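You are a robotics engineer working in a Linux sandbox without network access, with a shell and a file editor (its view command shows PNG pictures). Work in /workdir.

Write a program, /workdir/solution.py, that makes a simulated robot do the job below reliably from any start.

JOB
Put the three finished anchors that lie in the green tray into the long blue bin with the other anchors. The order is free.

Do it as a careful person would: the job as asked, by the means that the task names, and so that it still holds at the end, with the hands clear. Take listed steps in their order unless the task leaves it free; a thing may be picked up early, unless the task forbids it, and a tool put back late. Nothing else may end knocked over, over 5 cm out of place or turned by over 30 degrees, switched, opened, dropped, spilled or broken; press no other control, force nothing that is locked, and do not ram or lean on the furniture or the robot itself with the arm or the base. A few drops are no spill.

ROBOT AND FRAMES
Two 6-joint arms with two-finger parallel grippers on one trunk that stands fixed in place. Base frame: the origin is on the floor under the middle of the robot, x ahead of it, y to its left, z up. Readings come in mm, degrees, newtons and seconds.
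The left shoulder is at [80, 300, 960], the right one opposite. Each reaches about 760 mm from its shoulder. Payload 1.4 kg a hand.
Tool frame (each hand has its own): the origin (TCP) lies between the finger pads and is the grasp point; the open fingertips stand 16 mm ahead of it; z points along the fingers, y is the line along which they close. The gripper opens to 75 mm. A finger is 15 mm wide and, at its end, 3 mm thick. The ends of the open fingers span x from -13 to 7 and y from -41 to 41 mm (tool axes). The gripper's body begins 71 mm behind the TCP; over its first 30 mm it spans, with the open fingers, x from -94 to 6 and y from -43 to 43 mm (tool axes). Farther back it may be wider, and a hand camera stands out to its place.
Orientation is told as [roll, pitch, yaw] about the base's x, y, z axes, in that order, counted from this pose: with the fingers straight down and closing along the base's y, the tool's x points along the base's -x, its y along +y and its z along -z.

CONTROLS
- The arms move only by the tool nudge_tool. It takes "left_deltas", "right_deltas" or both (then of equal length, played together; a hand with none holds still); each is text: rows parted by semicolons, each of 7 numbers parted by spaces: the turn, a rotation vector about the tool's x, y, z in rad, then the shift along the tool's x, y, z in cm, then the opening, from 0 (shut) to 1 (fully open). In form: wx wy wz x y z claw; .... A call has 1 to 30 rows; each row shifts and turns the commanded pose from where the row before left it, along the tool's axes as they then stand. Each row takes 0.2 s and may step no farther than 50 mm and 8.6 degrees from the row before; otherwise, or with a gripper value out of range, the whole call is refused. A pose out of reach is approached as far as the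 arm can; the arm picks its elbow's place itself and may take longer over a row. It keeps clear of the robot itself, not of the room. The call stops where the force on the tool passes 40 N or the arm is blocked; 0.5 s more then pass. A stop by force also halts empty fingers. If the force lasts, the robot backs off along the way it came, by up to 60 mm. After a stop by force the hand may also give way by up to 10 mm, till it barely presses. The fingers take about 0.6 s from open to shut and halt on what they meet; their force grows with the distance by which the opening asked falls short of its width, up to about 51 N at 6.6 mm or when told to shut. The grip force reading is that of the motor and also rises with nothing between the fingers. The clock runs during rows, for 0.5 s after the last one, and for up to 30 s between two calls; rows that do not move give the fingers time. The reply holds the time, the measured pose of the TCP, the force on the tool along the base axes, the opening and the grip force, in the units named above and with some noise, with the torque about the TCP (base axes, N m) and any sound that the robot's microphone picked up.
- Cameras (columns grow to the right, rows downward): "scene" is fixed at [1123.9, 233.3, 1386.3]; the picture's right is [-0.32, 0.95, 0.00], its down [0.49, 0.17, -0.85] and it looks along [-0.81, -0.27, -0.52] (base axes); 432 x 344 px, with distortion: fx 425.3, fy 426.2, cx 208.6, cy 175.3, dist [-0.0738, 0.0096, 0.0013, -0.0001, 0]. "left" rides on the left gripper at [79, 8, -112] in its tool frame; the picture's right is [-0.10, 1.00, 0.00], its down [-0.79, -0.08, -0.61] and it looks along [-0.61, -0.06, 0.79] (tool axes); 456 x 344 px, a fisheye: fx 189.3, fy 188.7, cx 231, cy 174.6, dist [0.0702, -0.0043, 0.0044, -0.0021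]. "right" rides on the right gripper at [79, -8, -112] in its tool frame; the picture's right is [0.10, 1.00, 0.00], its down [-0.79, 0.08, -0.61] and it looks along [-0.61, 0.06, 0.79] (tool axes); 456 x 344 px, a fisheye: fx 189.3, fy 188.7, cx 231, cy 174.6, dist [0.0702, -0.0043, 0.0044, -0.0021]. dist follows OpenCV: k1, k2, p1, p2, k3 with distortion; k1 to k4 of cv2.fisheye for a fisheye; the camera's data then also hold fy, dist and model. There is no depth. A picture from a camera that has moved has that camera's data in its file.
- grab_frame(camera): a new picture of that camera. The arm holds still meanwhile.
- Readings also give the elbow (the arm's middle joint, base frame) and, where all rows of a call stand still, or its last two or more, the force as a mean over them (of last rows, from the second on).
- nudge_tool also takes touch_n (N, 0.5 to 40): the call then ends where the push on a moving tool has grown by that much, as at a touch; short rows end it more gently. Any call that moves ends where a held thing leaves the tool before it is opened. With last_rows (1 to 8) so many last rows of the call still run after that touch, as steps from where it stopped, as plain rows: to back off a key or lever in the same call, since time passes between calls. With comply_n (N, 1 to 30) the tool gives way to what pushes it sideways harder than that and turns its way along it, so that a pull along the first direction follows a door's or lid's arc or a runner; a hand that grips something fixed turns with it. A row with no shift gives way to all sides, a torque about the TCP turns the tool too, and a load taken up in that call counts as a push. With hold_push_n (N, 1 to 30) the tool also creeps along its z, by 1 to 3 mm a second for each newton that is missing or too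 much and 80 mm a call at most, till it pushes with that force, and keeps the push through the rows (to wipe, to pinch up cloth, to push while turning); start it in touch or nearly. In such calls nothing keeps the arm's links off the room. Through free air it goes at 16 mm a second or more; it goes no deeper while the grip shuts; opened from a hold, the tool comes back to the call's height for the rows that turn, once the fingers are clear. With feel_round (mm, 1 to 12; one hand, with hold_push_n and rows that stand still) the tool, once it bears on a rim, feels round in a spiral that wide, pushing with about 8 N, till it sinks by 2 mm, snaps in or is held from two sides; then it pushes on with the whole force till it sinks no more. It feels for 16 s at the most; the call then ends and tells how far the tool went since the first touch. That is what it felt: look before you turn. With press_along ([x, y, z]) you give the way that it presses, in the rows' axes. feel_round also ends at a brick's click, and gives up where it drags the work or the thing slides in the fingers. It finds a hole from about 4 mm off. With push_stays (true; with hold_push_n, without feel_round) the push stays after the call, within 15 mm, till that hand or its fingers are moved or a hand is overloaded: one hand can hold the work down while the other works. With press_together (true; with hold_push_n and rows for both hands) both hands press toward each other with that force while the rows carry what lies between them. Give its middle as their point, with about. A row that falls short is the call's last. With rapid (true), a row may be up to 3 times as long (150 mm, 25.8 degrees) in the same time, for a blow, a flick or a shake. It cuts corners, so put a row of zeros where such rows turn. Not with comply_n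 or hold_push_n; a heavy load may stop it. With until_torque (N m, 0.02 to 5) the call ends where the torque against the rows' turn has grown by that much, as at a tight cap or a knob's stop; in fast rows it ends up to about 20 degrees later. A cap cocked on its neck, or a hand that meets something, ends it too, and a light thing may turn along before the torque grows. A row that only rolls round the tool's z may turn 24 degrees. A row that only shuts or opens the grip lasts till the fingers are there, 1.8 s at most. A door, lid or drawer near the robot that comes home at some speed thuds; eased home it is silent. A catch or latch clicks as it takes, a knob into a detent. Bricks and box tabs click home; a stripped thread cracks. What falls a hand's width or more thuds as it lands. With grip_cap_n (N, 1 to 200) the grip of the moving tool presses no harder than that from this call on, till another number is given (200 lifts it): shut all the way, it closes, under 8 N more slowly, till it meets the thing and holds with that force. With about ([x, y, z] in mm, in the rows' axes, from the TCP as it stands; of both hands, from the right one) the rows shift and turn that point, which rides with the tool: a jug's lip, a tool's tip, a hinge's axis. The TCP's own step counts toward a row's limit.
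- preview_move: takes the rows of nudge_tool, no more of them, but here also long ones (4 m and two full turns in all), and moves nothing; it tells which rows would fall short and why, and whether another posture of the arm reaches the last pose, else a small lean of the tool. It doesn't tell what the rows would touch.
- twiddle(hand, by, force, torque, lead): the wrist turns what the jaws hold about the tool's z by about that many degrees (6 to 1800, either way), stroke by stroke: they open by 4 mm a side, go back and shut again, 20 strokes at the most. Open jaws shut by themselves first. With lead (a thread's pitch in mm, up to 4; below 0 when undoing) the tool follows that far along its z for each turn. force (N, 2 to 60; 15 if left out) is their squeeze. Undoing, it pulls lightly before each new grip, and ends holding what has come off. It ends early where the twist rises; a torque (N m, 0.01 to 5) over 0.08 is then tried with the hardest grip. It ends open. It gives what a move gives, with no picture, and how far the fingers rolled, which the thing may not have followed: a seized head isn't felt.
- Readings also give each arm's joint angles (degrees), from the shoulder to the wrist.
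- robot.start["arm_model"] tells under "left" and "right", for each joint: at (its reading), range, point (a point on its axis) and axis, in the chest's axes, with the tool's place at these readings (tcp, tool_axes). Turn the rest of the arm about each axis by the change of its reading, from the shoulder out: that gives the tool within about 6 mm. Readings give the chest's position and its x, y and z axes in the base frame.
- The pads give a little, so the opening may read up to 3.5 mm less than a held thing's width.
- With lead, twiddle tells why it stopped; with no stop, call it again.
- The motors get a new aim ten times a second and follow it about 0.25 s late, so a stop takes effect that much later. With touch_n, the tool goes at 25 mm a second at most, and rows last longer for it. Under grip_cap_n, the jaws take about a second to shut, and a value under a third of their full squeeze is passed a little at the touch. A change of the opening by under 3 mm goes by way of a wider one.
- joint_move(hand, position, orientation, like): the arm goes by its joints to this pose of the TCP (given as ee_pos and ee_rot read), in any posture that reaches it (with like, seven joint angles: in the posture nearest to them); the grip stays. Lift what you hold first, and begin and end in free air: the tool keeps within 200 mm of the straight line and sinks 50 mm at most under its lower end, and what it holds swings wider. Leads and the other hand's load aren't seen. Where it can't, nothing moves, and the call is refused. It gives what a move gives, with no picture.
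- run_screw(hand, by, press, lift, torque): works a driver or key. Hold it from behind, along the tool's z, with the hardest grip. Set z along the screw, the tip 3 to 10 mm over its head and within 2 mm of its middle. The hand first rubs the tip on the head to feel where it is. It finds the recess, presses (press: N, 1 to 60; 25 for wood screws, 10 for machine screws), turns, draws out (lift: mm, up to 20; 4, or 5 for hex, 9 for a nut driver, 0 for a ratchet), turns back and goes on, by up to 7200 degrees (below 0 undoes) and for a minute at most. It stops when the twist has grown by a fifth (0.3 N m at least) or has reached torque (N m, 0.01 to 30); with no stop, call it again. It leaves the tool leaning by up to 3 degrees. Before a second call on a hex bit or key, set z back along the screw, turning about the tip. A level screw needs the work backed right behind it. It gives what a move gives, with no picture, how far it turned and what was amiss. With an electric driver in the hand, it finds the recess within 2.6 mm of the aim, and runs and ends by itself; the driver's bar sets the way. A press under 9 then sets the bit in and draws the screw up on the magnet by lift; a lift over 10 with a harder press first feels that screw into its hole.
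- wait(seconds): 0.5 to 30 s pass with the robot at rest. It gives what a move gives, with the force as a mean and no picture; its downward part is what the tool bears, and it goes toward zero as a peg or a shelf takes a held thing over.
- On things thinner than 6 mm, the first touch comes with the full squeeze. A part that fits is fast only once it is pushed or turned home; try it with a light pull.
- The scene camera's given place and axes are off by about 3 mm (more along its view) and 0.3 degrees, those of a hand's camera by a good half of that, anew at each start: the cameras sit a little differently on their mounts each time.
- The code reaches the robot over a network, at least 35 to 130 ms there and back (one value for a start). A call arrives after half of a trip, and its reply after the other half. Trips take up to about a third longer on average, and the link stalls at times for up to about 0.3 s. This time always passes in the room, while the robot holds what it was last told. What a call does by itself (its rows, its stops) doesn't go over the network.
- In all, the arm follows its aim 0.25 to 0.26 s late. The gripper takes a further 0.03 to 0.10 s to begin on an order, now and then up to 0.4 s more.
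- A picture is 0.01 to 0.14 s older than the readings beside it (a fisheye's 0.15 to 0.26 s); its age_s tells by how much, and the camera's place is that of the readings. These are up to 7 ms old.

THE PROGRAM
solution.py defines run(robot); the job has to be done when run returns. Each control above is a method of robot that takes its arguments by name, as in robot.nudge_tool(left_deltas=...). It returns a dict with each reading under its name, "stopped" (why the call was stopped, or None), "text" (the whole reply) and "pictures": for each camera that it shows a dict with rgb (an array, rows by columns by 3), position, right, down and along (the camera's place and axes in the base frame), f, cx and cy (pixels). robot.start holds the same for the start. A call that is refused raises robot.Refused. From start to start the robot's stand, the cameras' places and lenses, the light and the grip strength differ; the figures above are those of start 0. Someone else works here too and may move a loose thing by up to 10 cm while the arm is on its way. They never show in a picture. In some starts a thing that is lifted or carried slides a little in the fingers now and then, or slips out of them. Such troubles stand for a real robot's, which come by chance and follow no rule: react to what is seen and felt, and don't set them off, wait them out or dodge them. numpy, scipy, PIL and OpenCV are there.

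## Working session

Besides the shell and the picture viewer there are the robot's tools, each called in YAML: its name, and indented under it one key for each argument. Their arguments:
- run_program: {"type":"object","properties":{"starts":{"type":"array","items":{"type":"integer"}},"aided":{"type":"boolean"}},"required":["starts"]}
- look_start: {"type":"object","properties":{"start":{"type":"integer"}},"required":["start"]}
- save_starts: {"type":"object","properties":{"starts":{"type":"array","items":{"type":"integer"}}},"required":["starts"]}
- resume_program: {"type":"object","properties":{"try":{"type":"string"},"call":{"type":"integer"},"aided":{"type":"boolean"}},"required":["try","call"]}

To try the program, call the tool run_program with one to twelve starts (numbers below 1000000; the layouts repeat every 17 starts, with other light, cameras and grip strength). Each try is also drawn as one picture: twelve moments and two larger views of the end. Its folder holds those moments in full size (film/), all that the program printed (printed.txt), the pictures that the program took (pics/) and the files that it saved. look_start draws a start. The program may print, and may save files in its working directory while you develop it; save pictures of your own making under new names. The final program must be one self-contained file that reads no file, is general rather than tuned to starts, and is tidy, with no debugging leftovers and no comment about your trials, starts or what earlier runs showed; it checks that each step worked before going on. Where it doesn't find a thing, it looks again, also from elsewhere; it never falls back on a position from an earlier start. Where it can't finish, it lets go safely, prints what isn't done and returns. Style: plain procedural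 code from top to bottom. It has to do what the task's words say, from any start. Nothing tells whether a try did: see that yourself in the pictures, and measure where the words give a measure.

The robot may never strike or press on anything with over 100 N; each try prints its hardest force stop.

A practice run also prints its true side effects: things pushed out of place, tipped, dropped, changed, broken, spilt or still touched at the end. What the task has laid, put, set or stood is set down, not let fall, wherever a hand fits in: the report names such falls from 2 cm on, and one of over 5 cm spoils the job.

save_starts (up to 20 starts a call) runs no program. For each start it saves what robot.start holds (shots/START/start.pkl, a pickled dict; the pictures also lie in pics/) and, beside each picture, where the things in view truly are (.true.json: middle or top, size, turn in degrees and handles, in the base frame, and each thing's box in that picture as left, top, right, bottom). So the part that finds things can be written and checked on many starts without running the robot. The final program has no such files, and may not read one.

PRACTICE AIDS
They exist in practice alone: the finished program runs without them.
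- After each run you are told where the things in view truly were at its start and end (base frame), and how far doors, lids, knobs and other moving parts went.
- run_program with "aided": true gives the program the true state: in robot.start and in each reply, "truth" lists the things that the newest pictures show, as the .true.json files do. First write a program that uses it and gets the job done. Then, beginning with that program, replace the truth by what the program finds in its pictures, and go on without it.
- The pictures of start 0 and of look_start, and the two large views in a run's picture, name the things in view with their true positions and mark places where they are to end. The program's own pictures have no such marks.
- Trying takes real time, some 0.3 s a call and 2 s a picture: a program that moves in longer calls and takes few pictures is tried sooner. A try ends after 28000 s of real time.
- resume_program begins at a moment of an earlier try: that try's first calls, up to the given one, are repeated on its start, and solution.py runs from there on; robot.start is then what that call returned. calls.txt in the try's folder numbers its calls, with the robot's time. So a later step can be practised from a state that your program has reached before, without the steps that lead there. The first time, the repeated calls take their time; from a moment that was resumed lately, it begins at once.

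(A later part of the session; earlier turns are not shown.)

View /workdir/dev/v.png

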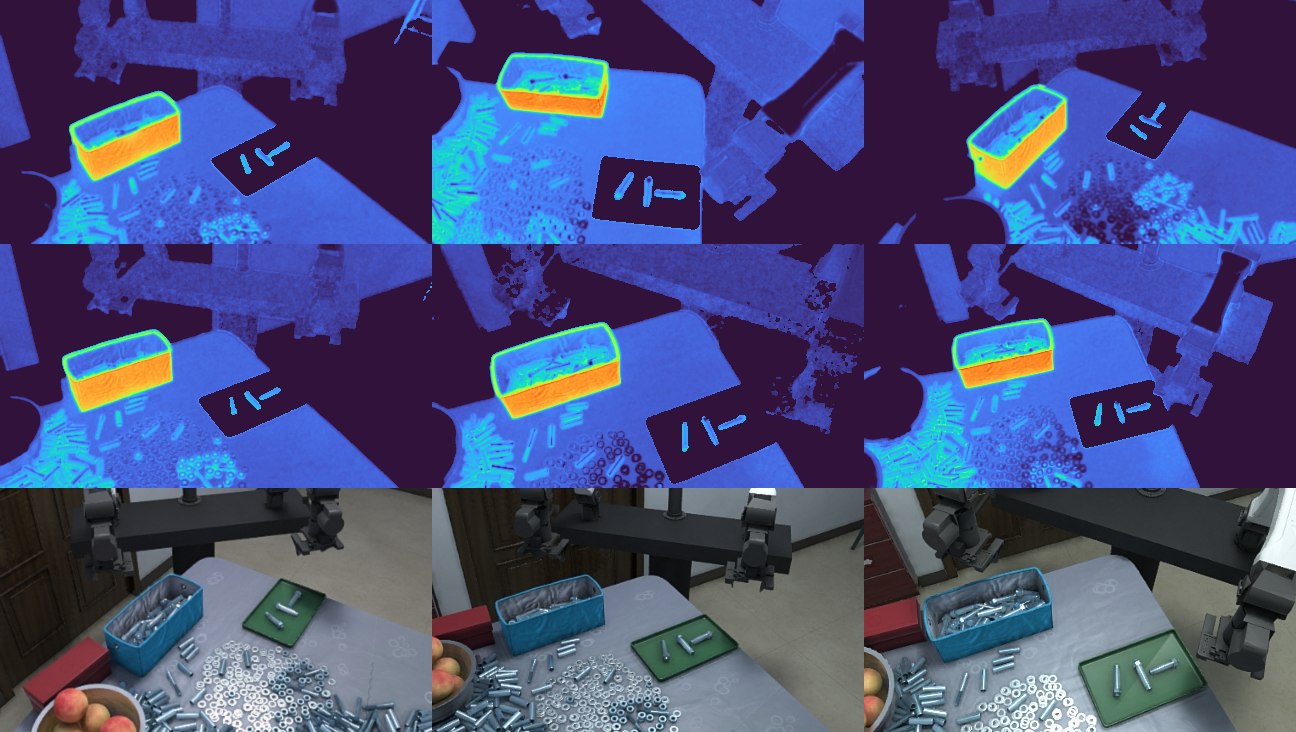

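```bash
cd /workdir && ls -la . dev runs && cat dev/part1.py
```

```text
.:
total 36
drwxr-xr-x  7 agent agent 4096 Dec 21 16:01 .
drwxr-xr-x 22 root  root  4096 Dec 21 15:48 ..
drwxr-xr-x  2 agent agent 4096 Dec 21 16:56 dev
drwxr-xr-x  2 agent agent 4096 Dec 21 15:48 pics
drwxr-xr-x 23 agent agent 4096 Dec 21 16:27 runs
drwxr-xr-x 39 agent agent 4096 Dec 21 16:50 shots
-rw-r--r--  1 agent agent 5466 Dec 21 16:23 solution.py
drwxr-xr-x  3 agent agent 4096 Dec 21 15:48 start0

dev:
total 7672
drwxr-xr-x 2 agent agent    4096 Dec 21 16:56 .
drwxr-xr-x 7 agent agent    4096 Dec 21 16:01 ..
-rw-r--r-- 1 agent agent 1263265 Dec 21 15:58 big.png
-rw-r--r-- 1 agent agent    1253 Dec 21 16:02 cam.py
-rw-r--r-- 1 agent agent     360 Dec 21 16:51 gt.py
-rw-r--r-- 1 agent agent 1301540 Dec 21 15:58 hands.png
-rw-r--r-- 1 agent agent    1564 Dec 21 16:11 kin.py
-rw-r--r-- 1 agent agent     958 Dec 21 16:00 lib0.py
-rw-r--r-- 1 agent agent     700 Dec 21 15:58 mont.py
-rw-r--r-- 1 agent agent    9646 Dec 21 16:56 part1.py
-rw-r--r-- 1 agent agent 2127640 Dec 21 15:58 scene_a.png
-rw-r--r-- 1 agent agent 1916179 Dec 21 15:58 scene_b.png
-rw-r--r-- 1 agent agent     871 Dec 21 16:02 t1.py
-rw-r--r-- 1 agent agent     459 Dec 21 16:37 t2.py
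-rw-r--r-- 1 agent agent    1035 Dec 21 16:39 t3.py
-rw-r--r-- 1 agent agent     844 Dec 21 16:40 t4.py
-rw-r--r-- 1 agent agent    1736 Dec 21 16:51 t5.py
-rw-r--r-- 1 agent agent     555 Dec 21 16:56 t6.py
-rw-r--r-- 1 agent agent     785 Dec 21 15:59 truth.py
-rw-r--r-- 1 agent agent 1164951 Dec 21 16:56 v.png
-rw-r--r-- 1 agent agent     426 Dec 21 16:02 view.py

runs:
total 92
drwxr-xr-x 23 agent agent 4096 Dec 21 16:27 .
drwxr-xr-x  7 agent agent 4096 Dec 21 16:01 ..
drwxr-xr-x  4 agent agent 4096 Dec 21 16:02 002_start0
drwxr-xr-x  4 agent agent 4096 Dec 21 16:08 003_start0
drwxr-xr-x  4 agent agent 4096 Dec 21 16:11 004_start0
drwxr-xr-x  4 agent agent 4096 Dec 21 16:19 005_start0
drwxr-xr-x  4 agent agent 4096 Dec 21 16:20 005_start1
drwxr-xr-x  4 agent agent 4096 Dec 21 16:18 005_start2
drwxr-xr-x  4 agent agent 4096 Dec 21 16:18 005_start3
drwxr-xr-x  4 agent agent 4096 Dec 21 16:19 005_start4
drwxr-xr-x  4 agent agent 4096 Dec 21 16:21 005_start5
drwxr-xr-x  4 agent agent 4096 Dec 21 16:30 006_start10
drwxr-xr-x  4 agent agent 4096 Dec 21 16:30 006_start11
drwxr-xr-x  4 agent agent 4096 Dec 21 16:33 006_start12
drwxr-xr-x  4 agent agent 4096 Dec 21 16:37 006_start13
drwxr-xr-x  4 agent agent 4096 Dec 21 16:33 006_start14
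drwxr-xr-x  4 agent agent 4096 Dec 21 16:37 006_start15
drwxr-xr-x  4 agent agent 4096 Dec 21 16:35 006_start16
drwxr-xr-x  4 agent agent 4096 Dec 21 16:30 006_start17
drwxr-xr-x  4 agent agent 4096 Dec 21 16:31 006_start6
drwxr-xr-x  4 agent agent 4096 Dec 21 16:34 006_start7
drwxr-xr-x  4 agent agent 4096 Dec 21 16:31 006_start8
drwxr-xr-x  4 agent agent 4096 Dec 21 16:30 006_start9
"""Put the three finished anchors from the green tray into the blue bin.

The tray lies before the left arm and the bin before the right one. So the left hand lays
each anchor on a bare patch of the table, and the right hand sets it on the heap in the bin.
Lengths are in mm, angles in degrees, places in the base frame.
"""
from types import SimpleNamespace

import cv2
import numpy as np
from scipy import ndimage
from scipy.spatial.transform import Rotation

ANCHORS = 3
ANCHOR_LENGTH, ANCHOR_WIDTH = 75.0, 16.0
TRAY_HALF, TRAY_HEIGHT, TRAY_FLOOR = np.array([130.0, 80.0]), 16.0, 2.0
BIN_HALF, BIN_HEIGHT, RIM_RADIUS = np.array([141.0, 60.0]), 109.0, 2.5
FULL_OPENING, TIP_LENGTH = 75.0, 16.0
UP = np.array([0.0, 0.0, 1.0])
FINGERS_DOWN = np.diag([-1.0, 1.0, -1.0])


# ---------------------------------------------------------------- geometry

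def turn(vector):
    """Rotation matrix of a rotation vector in degrees."""
    return Rotation.from_rotvec(vector, degrees=True).as_matrix()


def heading(angle):
    return np.array([np.cos(np.radians(angle)), np.sin(np.radians(angle)), 0.0])


def bearing(vector):
    return float(np.degrees(np.arctan2(vector[1], vector[0])))


def fold(angle):
    """The angle of a line, brought within a quarter turn of zero."""
    return (angle + 90.0) % 180.0 - 90.0


def at_height(point, z):
    return np.array([point[0], point[1], z], float)


def tool_axes(yaw, tilt=0.0, roll=0.0):
    """Fingers down, tilted to point toward the heading yaw, and rolled about that heading."""
    return turn([0, 0, yaw]) @ turn([roll, 0, 0]) @ turn([0, -tilt, 0]) @ FINGERS_DOWN


def gap_to(box, half, points):
    """Level distance of points from the outline of a box; negative inside it."""
    over = np.abs(((points - box.centre) @ box.axes)[..., :2]) - half
    return np.linalg.norm(np.maximum(over, 0), axis=-1) + np.minimum(over.max(axis=-1), 0)


# ---------------------------------------------------------------- pictures

def camera_axes(pic):
    return np.column_stack([pic["right"], pic["down"], pic["along"]])


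def project(pic, points):
    x, y, z = np.moveaxis((points - pic["position"]) @ camera_axes(pic), -1, 0)
    k = pic["dist"]
    if pic["model"] == "fisheye":
        r = np.hypot(x, y) + 1e-9
        t = np.arctan2(r, z)
        scale = t * (1 + k[0] * t**2 + k[1] * t**4 + k[2] * t**6 + k[3] * t**8) / r
        u, v = x * scale, y * scale
        valid = t < 1.05
    else:
        x, y = x / np.maximum(z, 1.0), y / np.maximum(z, 1.0)
        r2 = x * x + y * y
        scale = 1 + k[0] * r2 + k[1] * r2**2 + k[4] * r2**3
        u = x * scale + 2 * k[2] * x * y + k[3] * (r2 + 2 * x * x)
        v = y * scale + k[2] * (r2 + 2 * y * y) + 2 * k[3] * x * y
        valid = r2 < 1.5
    return np.where(valid, pic["f"] * u + pic["cx"], -9), np.where(valid, pic["fy"] * v + pic["cy"], -9)


def cast(pic, pixels, z):
    """Where the rays of pixels meet the level plane at height z."""
    lens = np.array([[pic["f"], 0, pic["cx"]], [0, pic["fy"], pic["cy"]], [0, 0, 1]])
    undistort = cv2.fisheye.undistortPoints if pic["model"] == "fisheye" else cv2.undistortPoints
    flat = undistort(np.asarray(pixels, float).reshape(-1, 1, 2), lens, np.asarray(pic["dist"], float))
    rays = np.column_stack([flat.reshape(-1, 2), np.ones(len(flat))]) @ camera_axes(pic).T
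    return pic["position"] + rays * ((z - pic["position"][2]) / np.minimum(rays[:, 2:], -0.05))


def sample(pic, image, points):
    """Values of an image at an array of places, and whether these are in the picture."""
    u, v = project(pic, points)
    inside = (u > 0) & (v > 0) & (u < image.shape[1] - 1) & (v < image.shape[0] - 1)
    values = cv2.remap(image, u.astype(np.float32), v.astype(np.float32), cv2.INTER_LINEAR,
                       borderMode=cv2.BORDER_REPLICATE)
    return values, inside


def log_colours(pic):
    return np.log(cv2.GaussianBlur(pic["rgb"].astype(np.float32), (0, 0), 0.6) + 8)


def blueness(pic):
    rgb = cv2.GaussianBlur(pic["rgb"].astype(np.float32), (0, 0), 0.5)
    total = rgb.sum(axis=2)
    lack_of_red = rgb[..., 1] + rgb[..., 2] - 2 * rgb[..., 0]
    return (rgb[..., 2] > rgb[..., 1]) * lack_of_red / (total + 0.25 * float(np.median(total)) + 10)


def level_grid(centre, half, step):
    """Places on a level square; the first index runs along x, the second along y."""
    ticks = np.arange(-round(half / step), round(half / step) + 1) * step
    x, y = np.meshgrid(ticks, ticks, indexing="ij")
    return centre + np.stack([x, y, 0 * x], axis=-1)


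def disc(diameter):
    size = int(diameter) | 1
    return cv2.getStructuringElement(cv2.MORPH_ELLIPSE, (size, size))


def largest_hull(mask):
    """Convex outline of the largest patch of a mask, or None."""
    count, labels, stats, _ = cv2.connectedComponentsWithStats(mask.astype(np.uint8))
    if count < 2 or stats[1:, cv2.CC_STAT_AREA].max() < 80:
        return None
    return cv2.convexHull(cv2.findNonZero(np.uint8(labels == 1 + np.argmax(stats[1:, cv2.CC_STAT_AREA]))))


def box_from_outline(pic, hull, half, z=None):
    """A level rectangle from its outline in a picture; without z, its known size gives its height."""
    eye = pic["position"]
    plane = eye[2] - 500 if z is None else z
    (x, y), size, angle = cv2.minAreaRect(cast(pic, hull, plane)[:, :2].astype(np.float32))
    if min(size) < 10:
        return None
    yaw = fold(angle if size[0] > size[1] else angle + 90)
    scale = 2 * half.sum() / sum(size) if z is None else 1.0
    misfit = np.abs(np.array([max(size), min(size)]) * scale / (2 * half) - 1).max()
    return SimpleNamespace(centre=eye + scale * (np.array([x, y, plane]) - eye), axes=turn([0, 0, yaw]),
                           misfit=misfit)


# ---------------------------------------------------------------- finding the tray and the bin

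def find_tray(pic, table=None):
    red, green, blue = np.moveaxis(log_colours(pic), -1, 0)
    mask = (green - red > 0.24) & (green > blue) & (green > np.log(25))
    hull = largest_hull(cv2.morphologyEx(np.uint8(mask), cv2.MORPH_CLOSE, disc(3)))
    if hull is None:
        return None
    tray = box_from_outline(pic, hull, TRAY_HALF, None if table is None else table + 0.7 * TRAY_HEIGHT)
    return tray if tray is not None and tray.misfit < 0.2 else None


def rim_outline():
    """Points on the bin's slightly bulging rim, with their inward normals, in the bin's own axes."""
    points, normals = [], []
    for side in (-1, 1):
        for t in np.linspace(-0.88, 0.88, 23):
            points.append([t * BIN_HALF[0], side * (BIN_HALF[1] + 1 - 5 * t * t), 0])
            normals.append([0, -side, 0])
        for t in np.linspace(-0.7, 0.7, 11):
            points.append([side * (BIN_HALF[0] - 3 * t * t), t * BIN_HALF[1], 0])
            normals.append([-side, 0, 0])
    return np.array(points), np.array(normals, float)


def fit_rim(pic, guess, pivot, shift_spread, turn_spread):
    """Move a guess of the bin till its rim lies on the edge between the blue piping and the lining."""
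    blue = blueness(pic)
    outline, normals = rim_outline()
    centre, axes = guess.centre, guess.axes
    prior = np.diag(1.0 / np.r_[shift_spread, np.radians(turn_spread)] ** 2)
    total = np.zeros(6)
    for reach in (32, 22, 14, 8, 6):
        points, inward = centre + outline @ axes.T, normals @ axes.T
        across = np.cross(np.cross(inward, axes[:, 2]), points - pic["position"])
        across *= (np.sign(np.sum(across * inward, axis=1)) / np.linalg.norm(across, axis=1))[:, None]
        offsets = np.arange(-reach - 6, reach + 6.1, 0.5)
        profile, inside = sample(pic, blue, points[:, None] + offsets[:, None] * across[:, None])
        profile = np.clip(profile, 0.1, 0.55)
        edge = -ndimage.gaussian_filter1d(profile, 3, axis=1, order=1)
        edge *= (ndimage.maximum_filter1d(profile, 17, axis=1) > 0.36) * ndimage.minimum_filter1d(inside, 9, axis=1)
        best = np.argmax(edge * np.exp(-0.5 * (offsets / (reach + 2.0)) ** 2), axis=1)
        seen = edge[np.arange(len(best)), best] > 0.012
        miss = offsets[best] - RIM_RADIUS
        slopes = np.hstack([across, np.cross(points - pivot, across)])
        step = np.zeros(6)
        for width in (reach, reach / 2, reach / 3, reach / 3):
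            weight = seen / (1 + ((miss - slopes @ step) / width) ** 2) ** 2 / 9.0
            step = np.linalg.solve(slopes.T @ (weight[:, None] * slopes) + prior,
                                   slopes.T @ (weight * miss) - prior @ total)
        total += step
        spin = turn(np.degrees(step[3:]))
        centre, axes = pivot + spin @ (centre - pivot) + step[:3], spin @ axes
    fits = seen & (np.abs(miss - slopes @ step) < 4.5)
    sides = [np.sum(fits & (normals[:, 1] == side)) for side in (-1, 1)]
    if min(sides) < 5 or fits.sum() < 18:
        return None
    return SimpleNamespace(centre=centre, axes=axes, support=int(fits.sum()))


def find_bin(pic, table=None):
    """The bin as its rim's middle and axes, the first along its length."""
    blue = blueness(pic)
    hull = largest_hull(cv2.morphologyEx(np.uint8(blue > 0.38), cv2.MORPH_CLOSE, disc(3)))
    if hull is None:
        return None
    within = cv2.fillConvexPoly(np.zeros(blue.shape, np.uint8), hull, 1)
    hull = largest_hull(cv2.morphologyEx(np.uint8(within & (blue < 0.38)), cv2.MORPH_OPEN, disc(5)))
    if hull is None:
        return None
    guess = box_from_outline(pic, hull, BIN_HALF - 4, None if table is None else table + BIN_HEIGHT)
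    if guess is None:
        return None
    return fit_rim(pic, guess, guess.centre, [60, 60, 60 if table is None else 0.1], [0.01, 0.01, 10])
```

```bash
cd /workdir && for f in dev/mont.py dev/cam.py dev/gt.py dev/view.py dev/lib0.py dev/kin.py dev/t6.py solution.py; do echo "=== $f"; cat $f; done
```

```text
=== dev/mont.py
import pickle,cv2,numpy as np,sys
def load(s): return pickle.load(open(f'/workdir/shots/{s}/start.pkl','rb'))
def mont(ims,n):
    h=max(i.shape[0] for i in ims);w=max(i.shape[1] for i in ims)
    r=(len(ims)+n-1)//n
    o=np.zeros((r*h,n*w,3),np.uint8)
    for k,i in enumerate(ims):
        o[k//n*h:k//n*h+i.shape[0],k%n*w:k%n*w+i.shape[1]]=i
    return o
if __name__=='__main__':
    for name,ss in (('a',range(0,9)),('b',range(9,17))):
        ims=[]
        for s in ss:
            im=load(s)['pictures']['scene']['rgb'][:,:,::-1].copy()
            cv2.putText(im,str(s),(5,20),0,0.7,(0,255,255),2)
            ims.append(im)
        cv2.imwrite(f'/workdir/dev/scene_{name}.png',mont(ims,3))
=== dev/cam.py
import numpy as np, cv2, json, pickle
from scipy.spatial.transform import Rotation as Rot
def axes(pic): return np.column_stack([pic['right'],pic['down'],pic['along']])
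def proj_cam(pic,P):
    P=np.asarray(P,float); k=pic['dist']
    if pic['model']=='fisheye':
        r=np.hypot(P[...,0],P[...,1])+1e-9; t=np.arctan2(r,P[...,2])
        s=t*(1+k[0]*t**2+k[1]*t**4+k[2]*t**6+k[3]*t**8)/r
        u,v=P[...,0]*s,P[...,1]*s
    else:
        x,y=P[...,0]/P[...,2],P[...,1]/P[...,2]; r2=x*x+y*y
        s=1+k[0]*r2+k[1]*r2**2+k[4]*r2**3
        u=x*s+2*k[2]*x*y+k[3]*(r2+2*x*x); v=y*s+k[2]*(r2+2*y*y)+2*k[3]*x*y
    return np.stack([pic['f']*u+pic['cx'],pic['fy']*v+pic['cy']],-1)
def proj(pic,P): return proj_cam(pic,(np.asarray(P,float)-pic['position'])@axes(pic))
def rect(c,w,l,yaw,z,n=15):
    a=np.radians(yaw); ex=np.array([np.cos(a),np.sin(a),0]); ey=np.array([-np.sin(a),np.cos(a),0])
    C=[np.array([c[0],c[1],z])+sx*w/2*ex+sy*l/2*ey for sx,sy in((1,1),(1,-1),(-1,-1),(-1,1),(1,1))]
    return np.vstack([np.linspace(C[i],C[i+1],n) for i in range(4)])
def loadpic(path):
    p=json.load(open(path[:-4]+'.json'))
    p={k:(np.array(v) if isinstance(v,list) else v) for k,v in p.items()}
    p['rgb']=cv2.imread(path)[:,:,::-1].copy(); return p
=== dev/gt.py
import numpy as np,json
from cam import *
from mont import load,mont
def offset(s):
    T=json.load(open(f'/workdir/shots/{s}/pics/000_scene.true.json'))['things']
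    a=max([t['centre'] for t in T if t['name']=='finished anchor'],key=lambda c:c[1])
    return np.array(a)-[477,232,763]
def uv(u,v,z,o): return np.array([539+.7071*(u+v),-191+.7071*(v-u),z])+o
=== dev/view.py
import sys,glob,cv2
from mont import mont
d=sys.argv[1]; pat=sys.argv[2] if len(sys.argv)>2 else '*'
n=int(sys.argv[3]) if len(sys.argv)>3 else 3
fs=sorted(glob.glob(f'{d}/pics/{pat}.png'))
if len(sys.argv)>4: fs=fs[slice(*map(int,sys.argv[4].split(':')))]
ims=[]
for f in fs:
    im=cv2.imread(f); cv2.putText(im,f.split('/')[-1][:-4],(3,15),0,0.5,(0,255,255),1); ims.append(im)
cv2.imwrite('/workdir/dev/v.png',mont(ims,n))
=== dev/lib0.py
import numpy as np, cv2, pickle, time
from scipy.spatial.transform import Rotation as Rot
DOWN=np.diag([-1.,1.,-1.])
def pose(r,h):
    return np.array(r[h+'_ee_pos'],float), Rot.from_euler('xyz',r[h+'_ee_rot'],degrees=True).as_matrix()@DOWN
def rows_to(p0,R0,p1,R1,claw,step=30,turn=6,n=None):
    rv=Rot.from_matrix(R0.T@R1).as_rotvec()
    n=n or max(1,int(np.ceil(max(np.linalg.norm(p1-p0)/step,np.degrees(np.linalg.norm(rv))/turn))))
    rows=[];R=R0
    for i in range(n):
        d=R.T@(p1-p0)/n/10
        rows.append(' '.join('%.5f'%v for v in [*(rv/n),*d,claw]))
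        R=R@Rot.from_rotvec(rv/n).as_matrix()
    return rows
def orient(yaw,tilt=0):
    return Rot.from_euler('z',yaw,degrees=True).as_matrix()@Rot.from_euler('y',-tilt,degrees=True).as_matrix()@DOWN
def show(r,h):
    print('  ',r['clock'],r['stopped'],r[h+'_ee_pos'],r[h+'_ee_rot'],'F',r[h+'_contact_force'],'w',r[h+'_gripper_width'],r[h+'_finger_force'],'q',r[h+'_joint angles'])
=== dev/kin.py
import numpy as np
from scipy.spatial.transform import Rotation as Rot
from lib0 import *
from mont import load
def fk(m,q):
    R=np.eye(3);t=np.zeros(3);J=[]
    for a,p,q0,qi in zip(np.array(m['axis']),np.array(m['point']),m['at'],q):
        J.append((R@a,R@p+t))
        T=Rot.from_rotvec(a*np.radians(qi-q0)).as_matrix()
        t=t+R@(p-T@p);R=R@T
    P=R@m['tcp']+t
    return P+[0,0,960],R@np.array(m['tool_axes']).T,np.array([np.r_[np.cross(a,P-p),200*a] for a,p in J]).T
def ik(m,p,R):
    q=np.array(m['at'],float)
    for i in range(40):
        P,Q,J=fk(m,q)
        e=np.r_[p-P,200*Rot.from_matrix(R@Q.T).as_rotvec()]
        if np.linalg.norm(e)<.3: return q
        d=np.degrees(J.T@np.linalg.solve(J@J.T+100*np.eye(6),e))
        q+=d*min(1,15/np.abs(d).max())
    return None
if __name__=='__main__':
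    M=load(0)['arm_model']
    np.set_printoptions(suppress=True,precision=0)
    for c in ((539,-191),(503,-226),(574,-226)):
      for u in (-75,-55):
        for z in (835,890):
          o=[]
          for t in (35,40,45,50,55):
            q=ik(M['left'],np.array([c[0]+u*.707,c[1]-u*.707,z]),orient(-45,t))
            o.append(None if q is None else int(q[3]))
          print(c,u,z,o)
    print('right')
    for c in ((539,-191),(503,-226),(574,-226)):
      for u in (-70,0,60):
        for z in (835,900):
          o=[]
          for t in (0,10,20):
            q=ik(M['right'],np.array([c[0]+u*.707,c[1]-u*.707,z]),orient(-45,t))
            o.append(None if q is None else (int(q[3]),int(q[4]),int(q[6])))
          print(c,u,z,o)
=== dev/t6.py
import gt, numpy as np, part1 as S
from mont import load
np.set_printoptions(suppress=True,precision=1,linewidth=200)
for s in list(range(34))+[45,46,50]:
    o=gt.offset(s); p=load(s)['pictures']['scene']
    b=S.find_bin(p); t=S.find_tray(p); b2=S.find_bin(p,750); t2=S.find_tray(p,750)
    f=lambda x,c: None if x is None else '%s %.0f %s'%((x.centre-o-c).round().astype(int),S.bearing(x.axes[:,0]),getattr(x,'support',None) or round(x.misfit,2))
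    print(s,f(b,[539,-191,859]),'|',f(b2,[539,-191,859]),'|',f(t,[516,191,761]),'|',f(t2,[516,191,761]))
=== solution.py
import numpy as np, cv2, pickle, time
from scipy.spatial.transform import Rotation as Rot
DOWN=np.diag([-1.,1.,-1.])
def pose(r,h):
    return np.array(r[h+'_ee_pos'],float), Rot.from_euler('xyz',r[h+'_ee_rot'],degrees=True).as_matrix()@DOWN
def rows_to(p0,R0,p1,R1,claw,step=30,turn=6,n=None):
    rv=Rot.from_matrix(R0.T@R1).as_rotvec()
    n=n or max(1,int(np.ceil(max(np.linalg.norm(p1-p0)/step,np.degrees(np.linalg.norm(rv))/turn))))
    rows=[];R=R0
    for i in range(n):
        d=R.T@(p1-p0)/n/10
        rows.append(' '.join('%.5f'%v for v in [*(rv/n),*d,claw]))
        R=R@Rot.from_rotvec(rv/n).as_matrix()
    return rows
def orient(yaw,tilt=0):
    return Rot.from_euler('z',yaw,degrees=True).as_matrix()@Rot.from_euler('y',-tilt,degrees=True).as_matrix()@DOWN
def show(r,h):
    print('  ',r['clock'],r['stopped'],r[h+'_ee_pos'],r[h+'_ee_rot'],'F',r[h+'_contact_force'],'w',r[h+'_gripper_width'],r[h+'_finger_force'],'q',r[h+'_joint angles'])
def fk(m,q):
    R=np.eye(3);t=np.zeros(3);J=[]
    for a,p,q0,qi in zip(np.array(m['axis']),np.array(m['point']),m['at'],q):
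        J.append((R@a,R@p+t))
        T=Rot.from_rotvec(a*np.radians(qi-q0)).as_matrix()
        t=t+R@(p-T@p);R=R@T
    P=R@m['tcp']+t
    return P+[0,0,960],R@np.array(m['tool_axes']).T,np.array([np.r_[np.cross(a,P-p),200*a] for a,p in J]).T
def ik(m,p,R):
    q=np.array(m['at'],float)
    for i in range(40):
        P,Q,J=fk(m,q)
        e=np.r_[p-P,200*Rot.from_matrix(R@Q.T).as_rotvec()]
        if np.linalg.norm(e)<.3: return q
        d=np.degrees(J.T@np.linalg.solve(J@J.T+100*np.eye(6),e))
        q+=d*min(1,15/np.abs(d).max())
    return None
def run(robot):
    import builtins
    f=open('log.txt','w'); D=[]
    def print(*a):
        builtins.print(*a,file=f,flush=True)
        if a[0].startswith(('MOVED','LOST')): builtins.print(*a)
    S={'r':robot.start}; M=robot.start['arm_model']
    cmd={h:pose(robot.start,h) for h in ('left','right')}
    def sh(r,h,tag=''):
        print(tag,r['clock'],(r['stopped'] or '')[:130],r[h+'_ee_pos'],r[h+'_ee_rot'],'F',r[h+'_contact_force'],'w',r[h+'_gripper_width'],[l for l in r['text'].split('\n') if 'sound' in l or 'hear' in l])
    def go(h,p,R,claw=1,step=30,extra=0,tag='go',**k):
        p0,R0=cmd[h]
        p=p0 if p is None else np.array(p,float); R=R0 if R is None else R
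        rows=rows_to(p0,R0,p,R,claw,step=step,turn=7.5)+['0 0 0 0 0 0 %f'%claw]*extra
        for i in range(0,len(rows),30):
            r=robot.nudge_tool(**{h+'_deltas':';'.join(rows[i:i+30])},**k)
            if r['stopped']: break
        S['r']=r
        cmd[h]=pose(r,h) if r['stopped'] else (p,R)
        if tag or r['stopped']: sh(r,h,tag)
        return r
    def feel(h,claw,n,step=3):
        zs=[pose(S['r'],h)[0][2]]
        for i in range(n):
            r=go(h,cmd[h][0]-[0,0,step],None,claw,tag='')
            zs.append(pose(r,h)[0][2])
            if len(zs)>3 and zs[-3]-zs[-1]<1.5: break
        print('feel',np.round(zs,1).tolist(),'cmd',cmd[h][0][2],r[h+'_contact_force'])
    def things(c,tag=''):
        r=robot.grab_frame(camera=c); D.append((tag,c,r['pictures'][c],r['truth'],{k:v for k,v in S['r'].items() if k not in('pictures','text','truth')})); pickle.dump(D,open('D.pkl','wb')); return r['truth']
    def near(T,p,name='finished anchor'):
        L=[t for t in T if t['name']==name and 'centre' in t]
        t=min(L,key=lambda t:np.linalg.norm(np.array(t['centre'])-p)); return np.array(t['centre']),t
    T0=robot.start['truth']
    A=sorted([t['centre'] for t in T0 if t['name']=='finished anchor' and t['centre'][1]>0],key=lambda c:-c[1])
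    off=np.array(A[0])-[477,232,763]; B=np.array([539,-191,0])+off
    go('right',[330,-400,930],orient(0,0))
    h='left'
    for a,yaw,v in zip(A,(-45,45,8),(0,-22,22)):
        a=np.array(a); R=orient(yaw,32)
        go(h,a+[0,0,90],orient(yaw,15),.6);things(h,'high')
        go(h,a+[0,0,60],R,.6)
        for k in range(3):
            b,t=near(things(h,'hover'),a)
            if np.linalg.norm(b-a)<3: break
            print('MOVED',a,b,t['yaw'],S['r']['clock']); a=b; go(h,a+[0,0,60],R,.6)
        go(h,a+[0,0,18],R,.6)
        b,t=near(things(h,'hover'),a)
        if np.linalg.norm(b-a)>3:
            print('MOVED late',a,b,S['r']['clock']); a=b; go(h,cmd[h][0]+[0,0,30],R,.6);go(h,a+[0,0,50],R,.6);go(h,a+[0,0,18],R,.6)
        feel(h,.6,12)
        z=pose(S['r'],h)[0][2]
        go(h,[*cmd[h][0][:2],z+2],None,.6,tag='relieve')
        go(h,None,None,0,tag='shut')
        def held(tag):
            p,Q=pose(S['r'],h); b,t=near(things(h,tag),p); print('   held',tag,((b-p)@Q).round(),t['centre'],t['tilt'])
        go(h,a+[0,0,50],None,0);held('lift')
        d=B+np.array([.707,-.707,0])*-70+np.array([.707,.707,0])*v
        tilt=[t for t in (35,40,45,50,55) if (q:=ik(M[h],d+[0,0,890],orient(-45,t))) is not None and q[3]>25][0]
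        R2=orient(-45,tilt)
        go(h,d+[-85,85,900],R2,0);held('up')
        go(h,d+[0,0,890],R2,0);held('over')
        if S['r'][h+'_gripper_width']<5:
            print('LOST'); go(h,[400,300,900],orient(0,0),1);things('scene','lost');go(h,[450,50,900],orient(-30,10),1);things(h,'lost');break
        go(h,d+[0,0,860],R2,0)
        feel(h,0,18);held('down')
        go(h,None,None,.35,tag='open')
        go(h,d+[-20,20,900],R2,.35);held('left')
        go(h,d+[-85,85,900],R2,.6)
        go(h,[450,150,880],orient(-20,25),.6);things(h,'back');things('scene','back')
    go(h,[400,300,885],orient(0,0),1)
```

View /workdir/dev/scene_a.png

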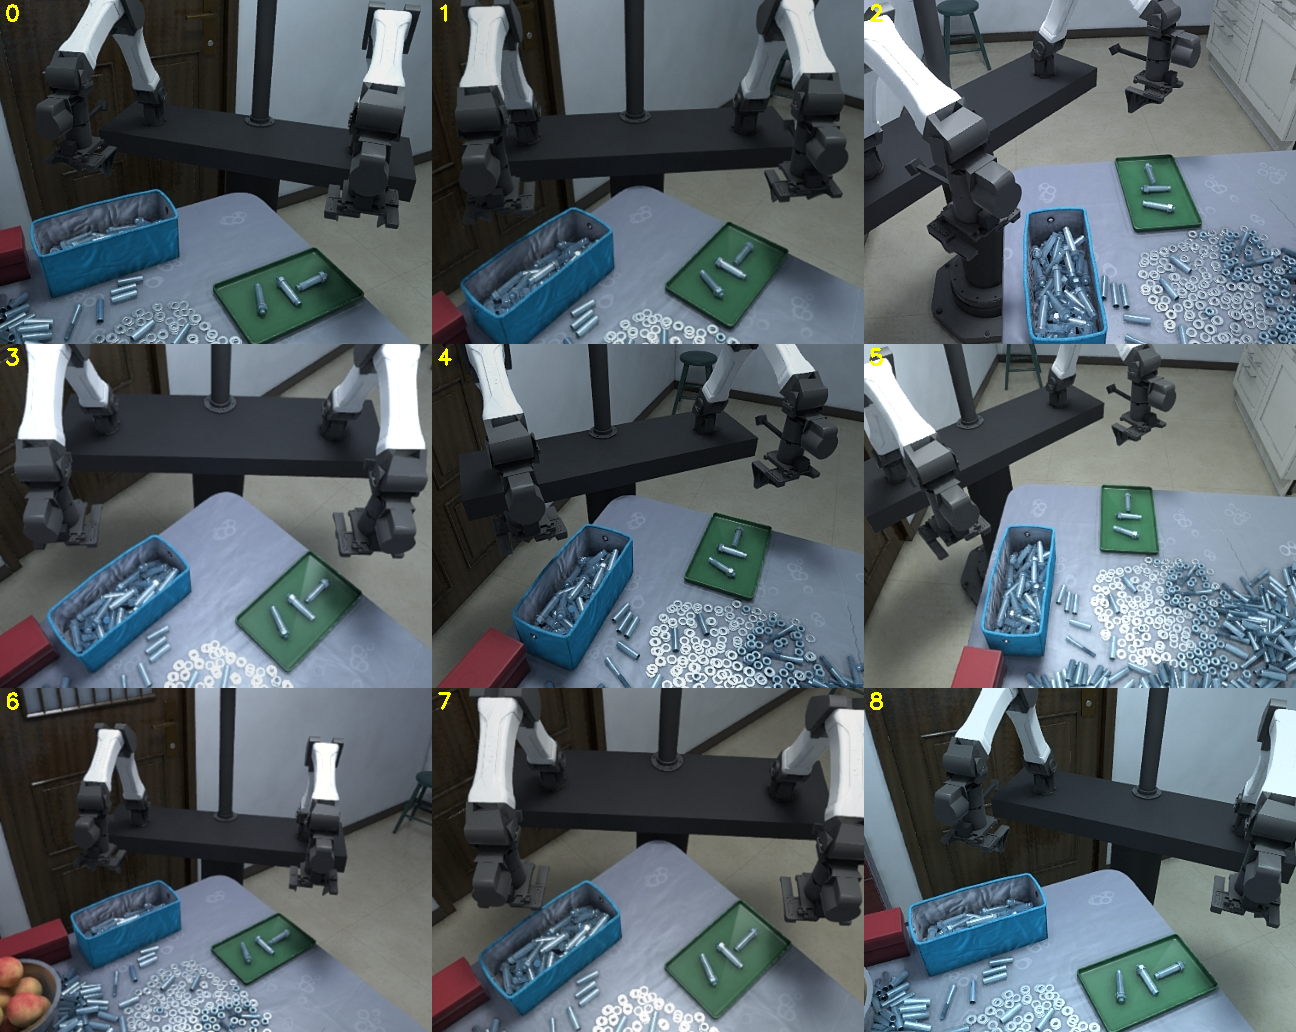

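```bash
cd /workdir/dev && python t6.py
```

```text
0 [-2  0 -2] -46 68 | [0 1 0] -46 68 | [11  1 12] -45 0.02 | [0 0 0] -45 0.04
1 [-6 -3  5] -45 68 | [-11  -4   0] -45 67 | [ 8 -9 22] -45 0.0 | [-11  -1   0] -45 0.03
2 [-7  6 -8] -45 65 | [ 49 -52   0] -45 29 | [  8 -12  14] -45 0.01 | [1 2 0] -45 0.02
3 [-8  2  2] -44 67 | [-9  2  0] -45 66 | [-6  4  8] -45 0.0 | [-10   6   0] -45 0.01
4 [-9 -5 -3] -44 64 | [-6 -6  0] -44 65 | [  6 -14  15] -45 0.01 | [-6 -4  0] -45 0.03
5 [ 1 -9  5] -44 41 | None | [  3 -14  12] -44 0.01 | [-4 -5  0] -44 0.02
6 None | None | [12 -2  8] -45 0.01 | [ 4 -2  0] -45 0.02
7 [-12  -4  -6] -45 47 | [-9 -2  0] -45 45 | [-7 -2  2] -45 0.0 | [-8 -1  0] -45 0.01
8 [1 4 1] -46 68 | [0 4 0] -46 68 | [11  5 13] -45 0.01 | [1 4 0] -45 0.03
9 [-8 -2 -4] -45 51 | [-3 -2  0] -45 51 | [ 16 -16  15] -45 0.02 | [ 1 -4  0] -45 0.04
10 [4 1 1] -45 66 | [3 1 0] -45 67 | [21 -9 18] -45 0.01 | [4 3 0] -45 0.04
11 None | None | [ 4  4 10] -45 0.0 | [2 2 0] -45 0.01
12 None | [-43  29   0] -47 33 | [-1 -4  9] -45 0.0 | [-6 -5  0] -45 0.01
13 [16  0 11] -46 48 | [4 0 0] -46 51 | [21 -7 19] -45 0.01 | [1 2 0] -45 0.03
14 [-4  1  5] -46 67 | [-10  -2   0] -45 68 | [16 -2 22] -45 0.01 | [-8  1  0] -45 0.05
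15 [3 2 3] -46 67 | [0 2 0] -46 67 | [17 -4 17] -45 0.01 | [0 2 0] -45 0.03
16 [-8  5  1] -45 67 | [-9  5  0] -45 68 | [ 10 -19  27] -45 0.02 | [-5 11  0] -45 0.05
17 None | None | [11 -1  9] -45 0.0 | [2 3 0] -45 0.01
18 None | None | [0 5 8] -45 0.01 | [-4  4  0] -45 0.02
19 None | None | [20  1 27] -45 0.02 | [-10  -3   0] -45 0.05
20 None | None | [ 31 -16  21] -45 0.0 | [  7 -10   0] -45 0.03
21 None | None | [ 2 -1 10] -45 0.01 | [-3 -1  0] -45 0.02
22 [ 2 -2  1] -45 66 | [ 1 -2  0] -45 66 | [ 6 -2  8] -45 0.0 | [ 2 -1  0] -45 0.01
23 [-3 -2 -1] -45 68 | [-2 -2  0] -45 68 | [ 8 -4 12] -45 0.0 | [1 1 0] -45 0.02
24 None | None | [10  1 20] -45 0.0 | [-1 -2  0] -45 0.02
25 [ 8 -2  2] -46 68 | [ 5 -3  0] -46 67 | [23 -3 15] -45 0.01 | [ 7 -1  0] -45 0.03
26 [-4 -5 -3] -45 67 | [-1 -4  0] -45 68 | [-1 -4  2] -45 0.0 | [-3 -4  0] -45 0.0
27 None | None | [ 8 -4  4] -45 0.0 | [ 5 -2  0] -45 0.01
28 [0 0 0] -44 67 | [0 0 0] -44 66 | [ 6  1 12] -45 0.0 | [0 4 0] -45 0.01
29 [-8  1 -2] -45 65 | [-6  1  0] -45 66 | [-2  0  5] -45 0.0 | [-4  1  0] -45 0.01
30 None | None | [-1 -1  5] -45 0.0 | [-3 -2  0] -45 0.01
31 [-2 -2 -9] -45 68 | [ 4 -7  0] -45 67 | [ 12 -13   8] -45 0.01 | [ 8 -5  0] -45 0.02
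32 None | [-33  35   0] -46 34 | [0 1 3] -45 0.0 | [-1  1  0] -45 0.01
33 [-8 -6 -2] -45 64 | [-5 -6  0] -45 68 | [  7 -17  13] -45 0.01 | [-4 -8  0] -45 0.03
45 [-7  4 -2] -44 67 | [-4  4  0] -45 68 | [17 -8 20] -45 0.02 | [-3  5  0] -45 0.04
46 None | [  1 -12   0] -45 45 | [ 23 -17  25] -45 0.01 | [-5 -9  0] -45 0.03
50 [-2 -9  5] -45 68 | [ -8 -12   0] -45 68 | [ 8 -8 15] -45 0.0 | [-7 -7  0] -45 0.03
```

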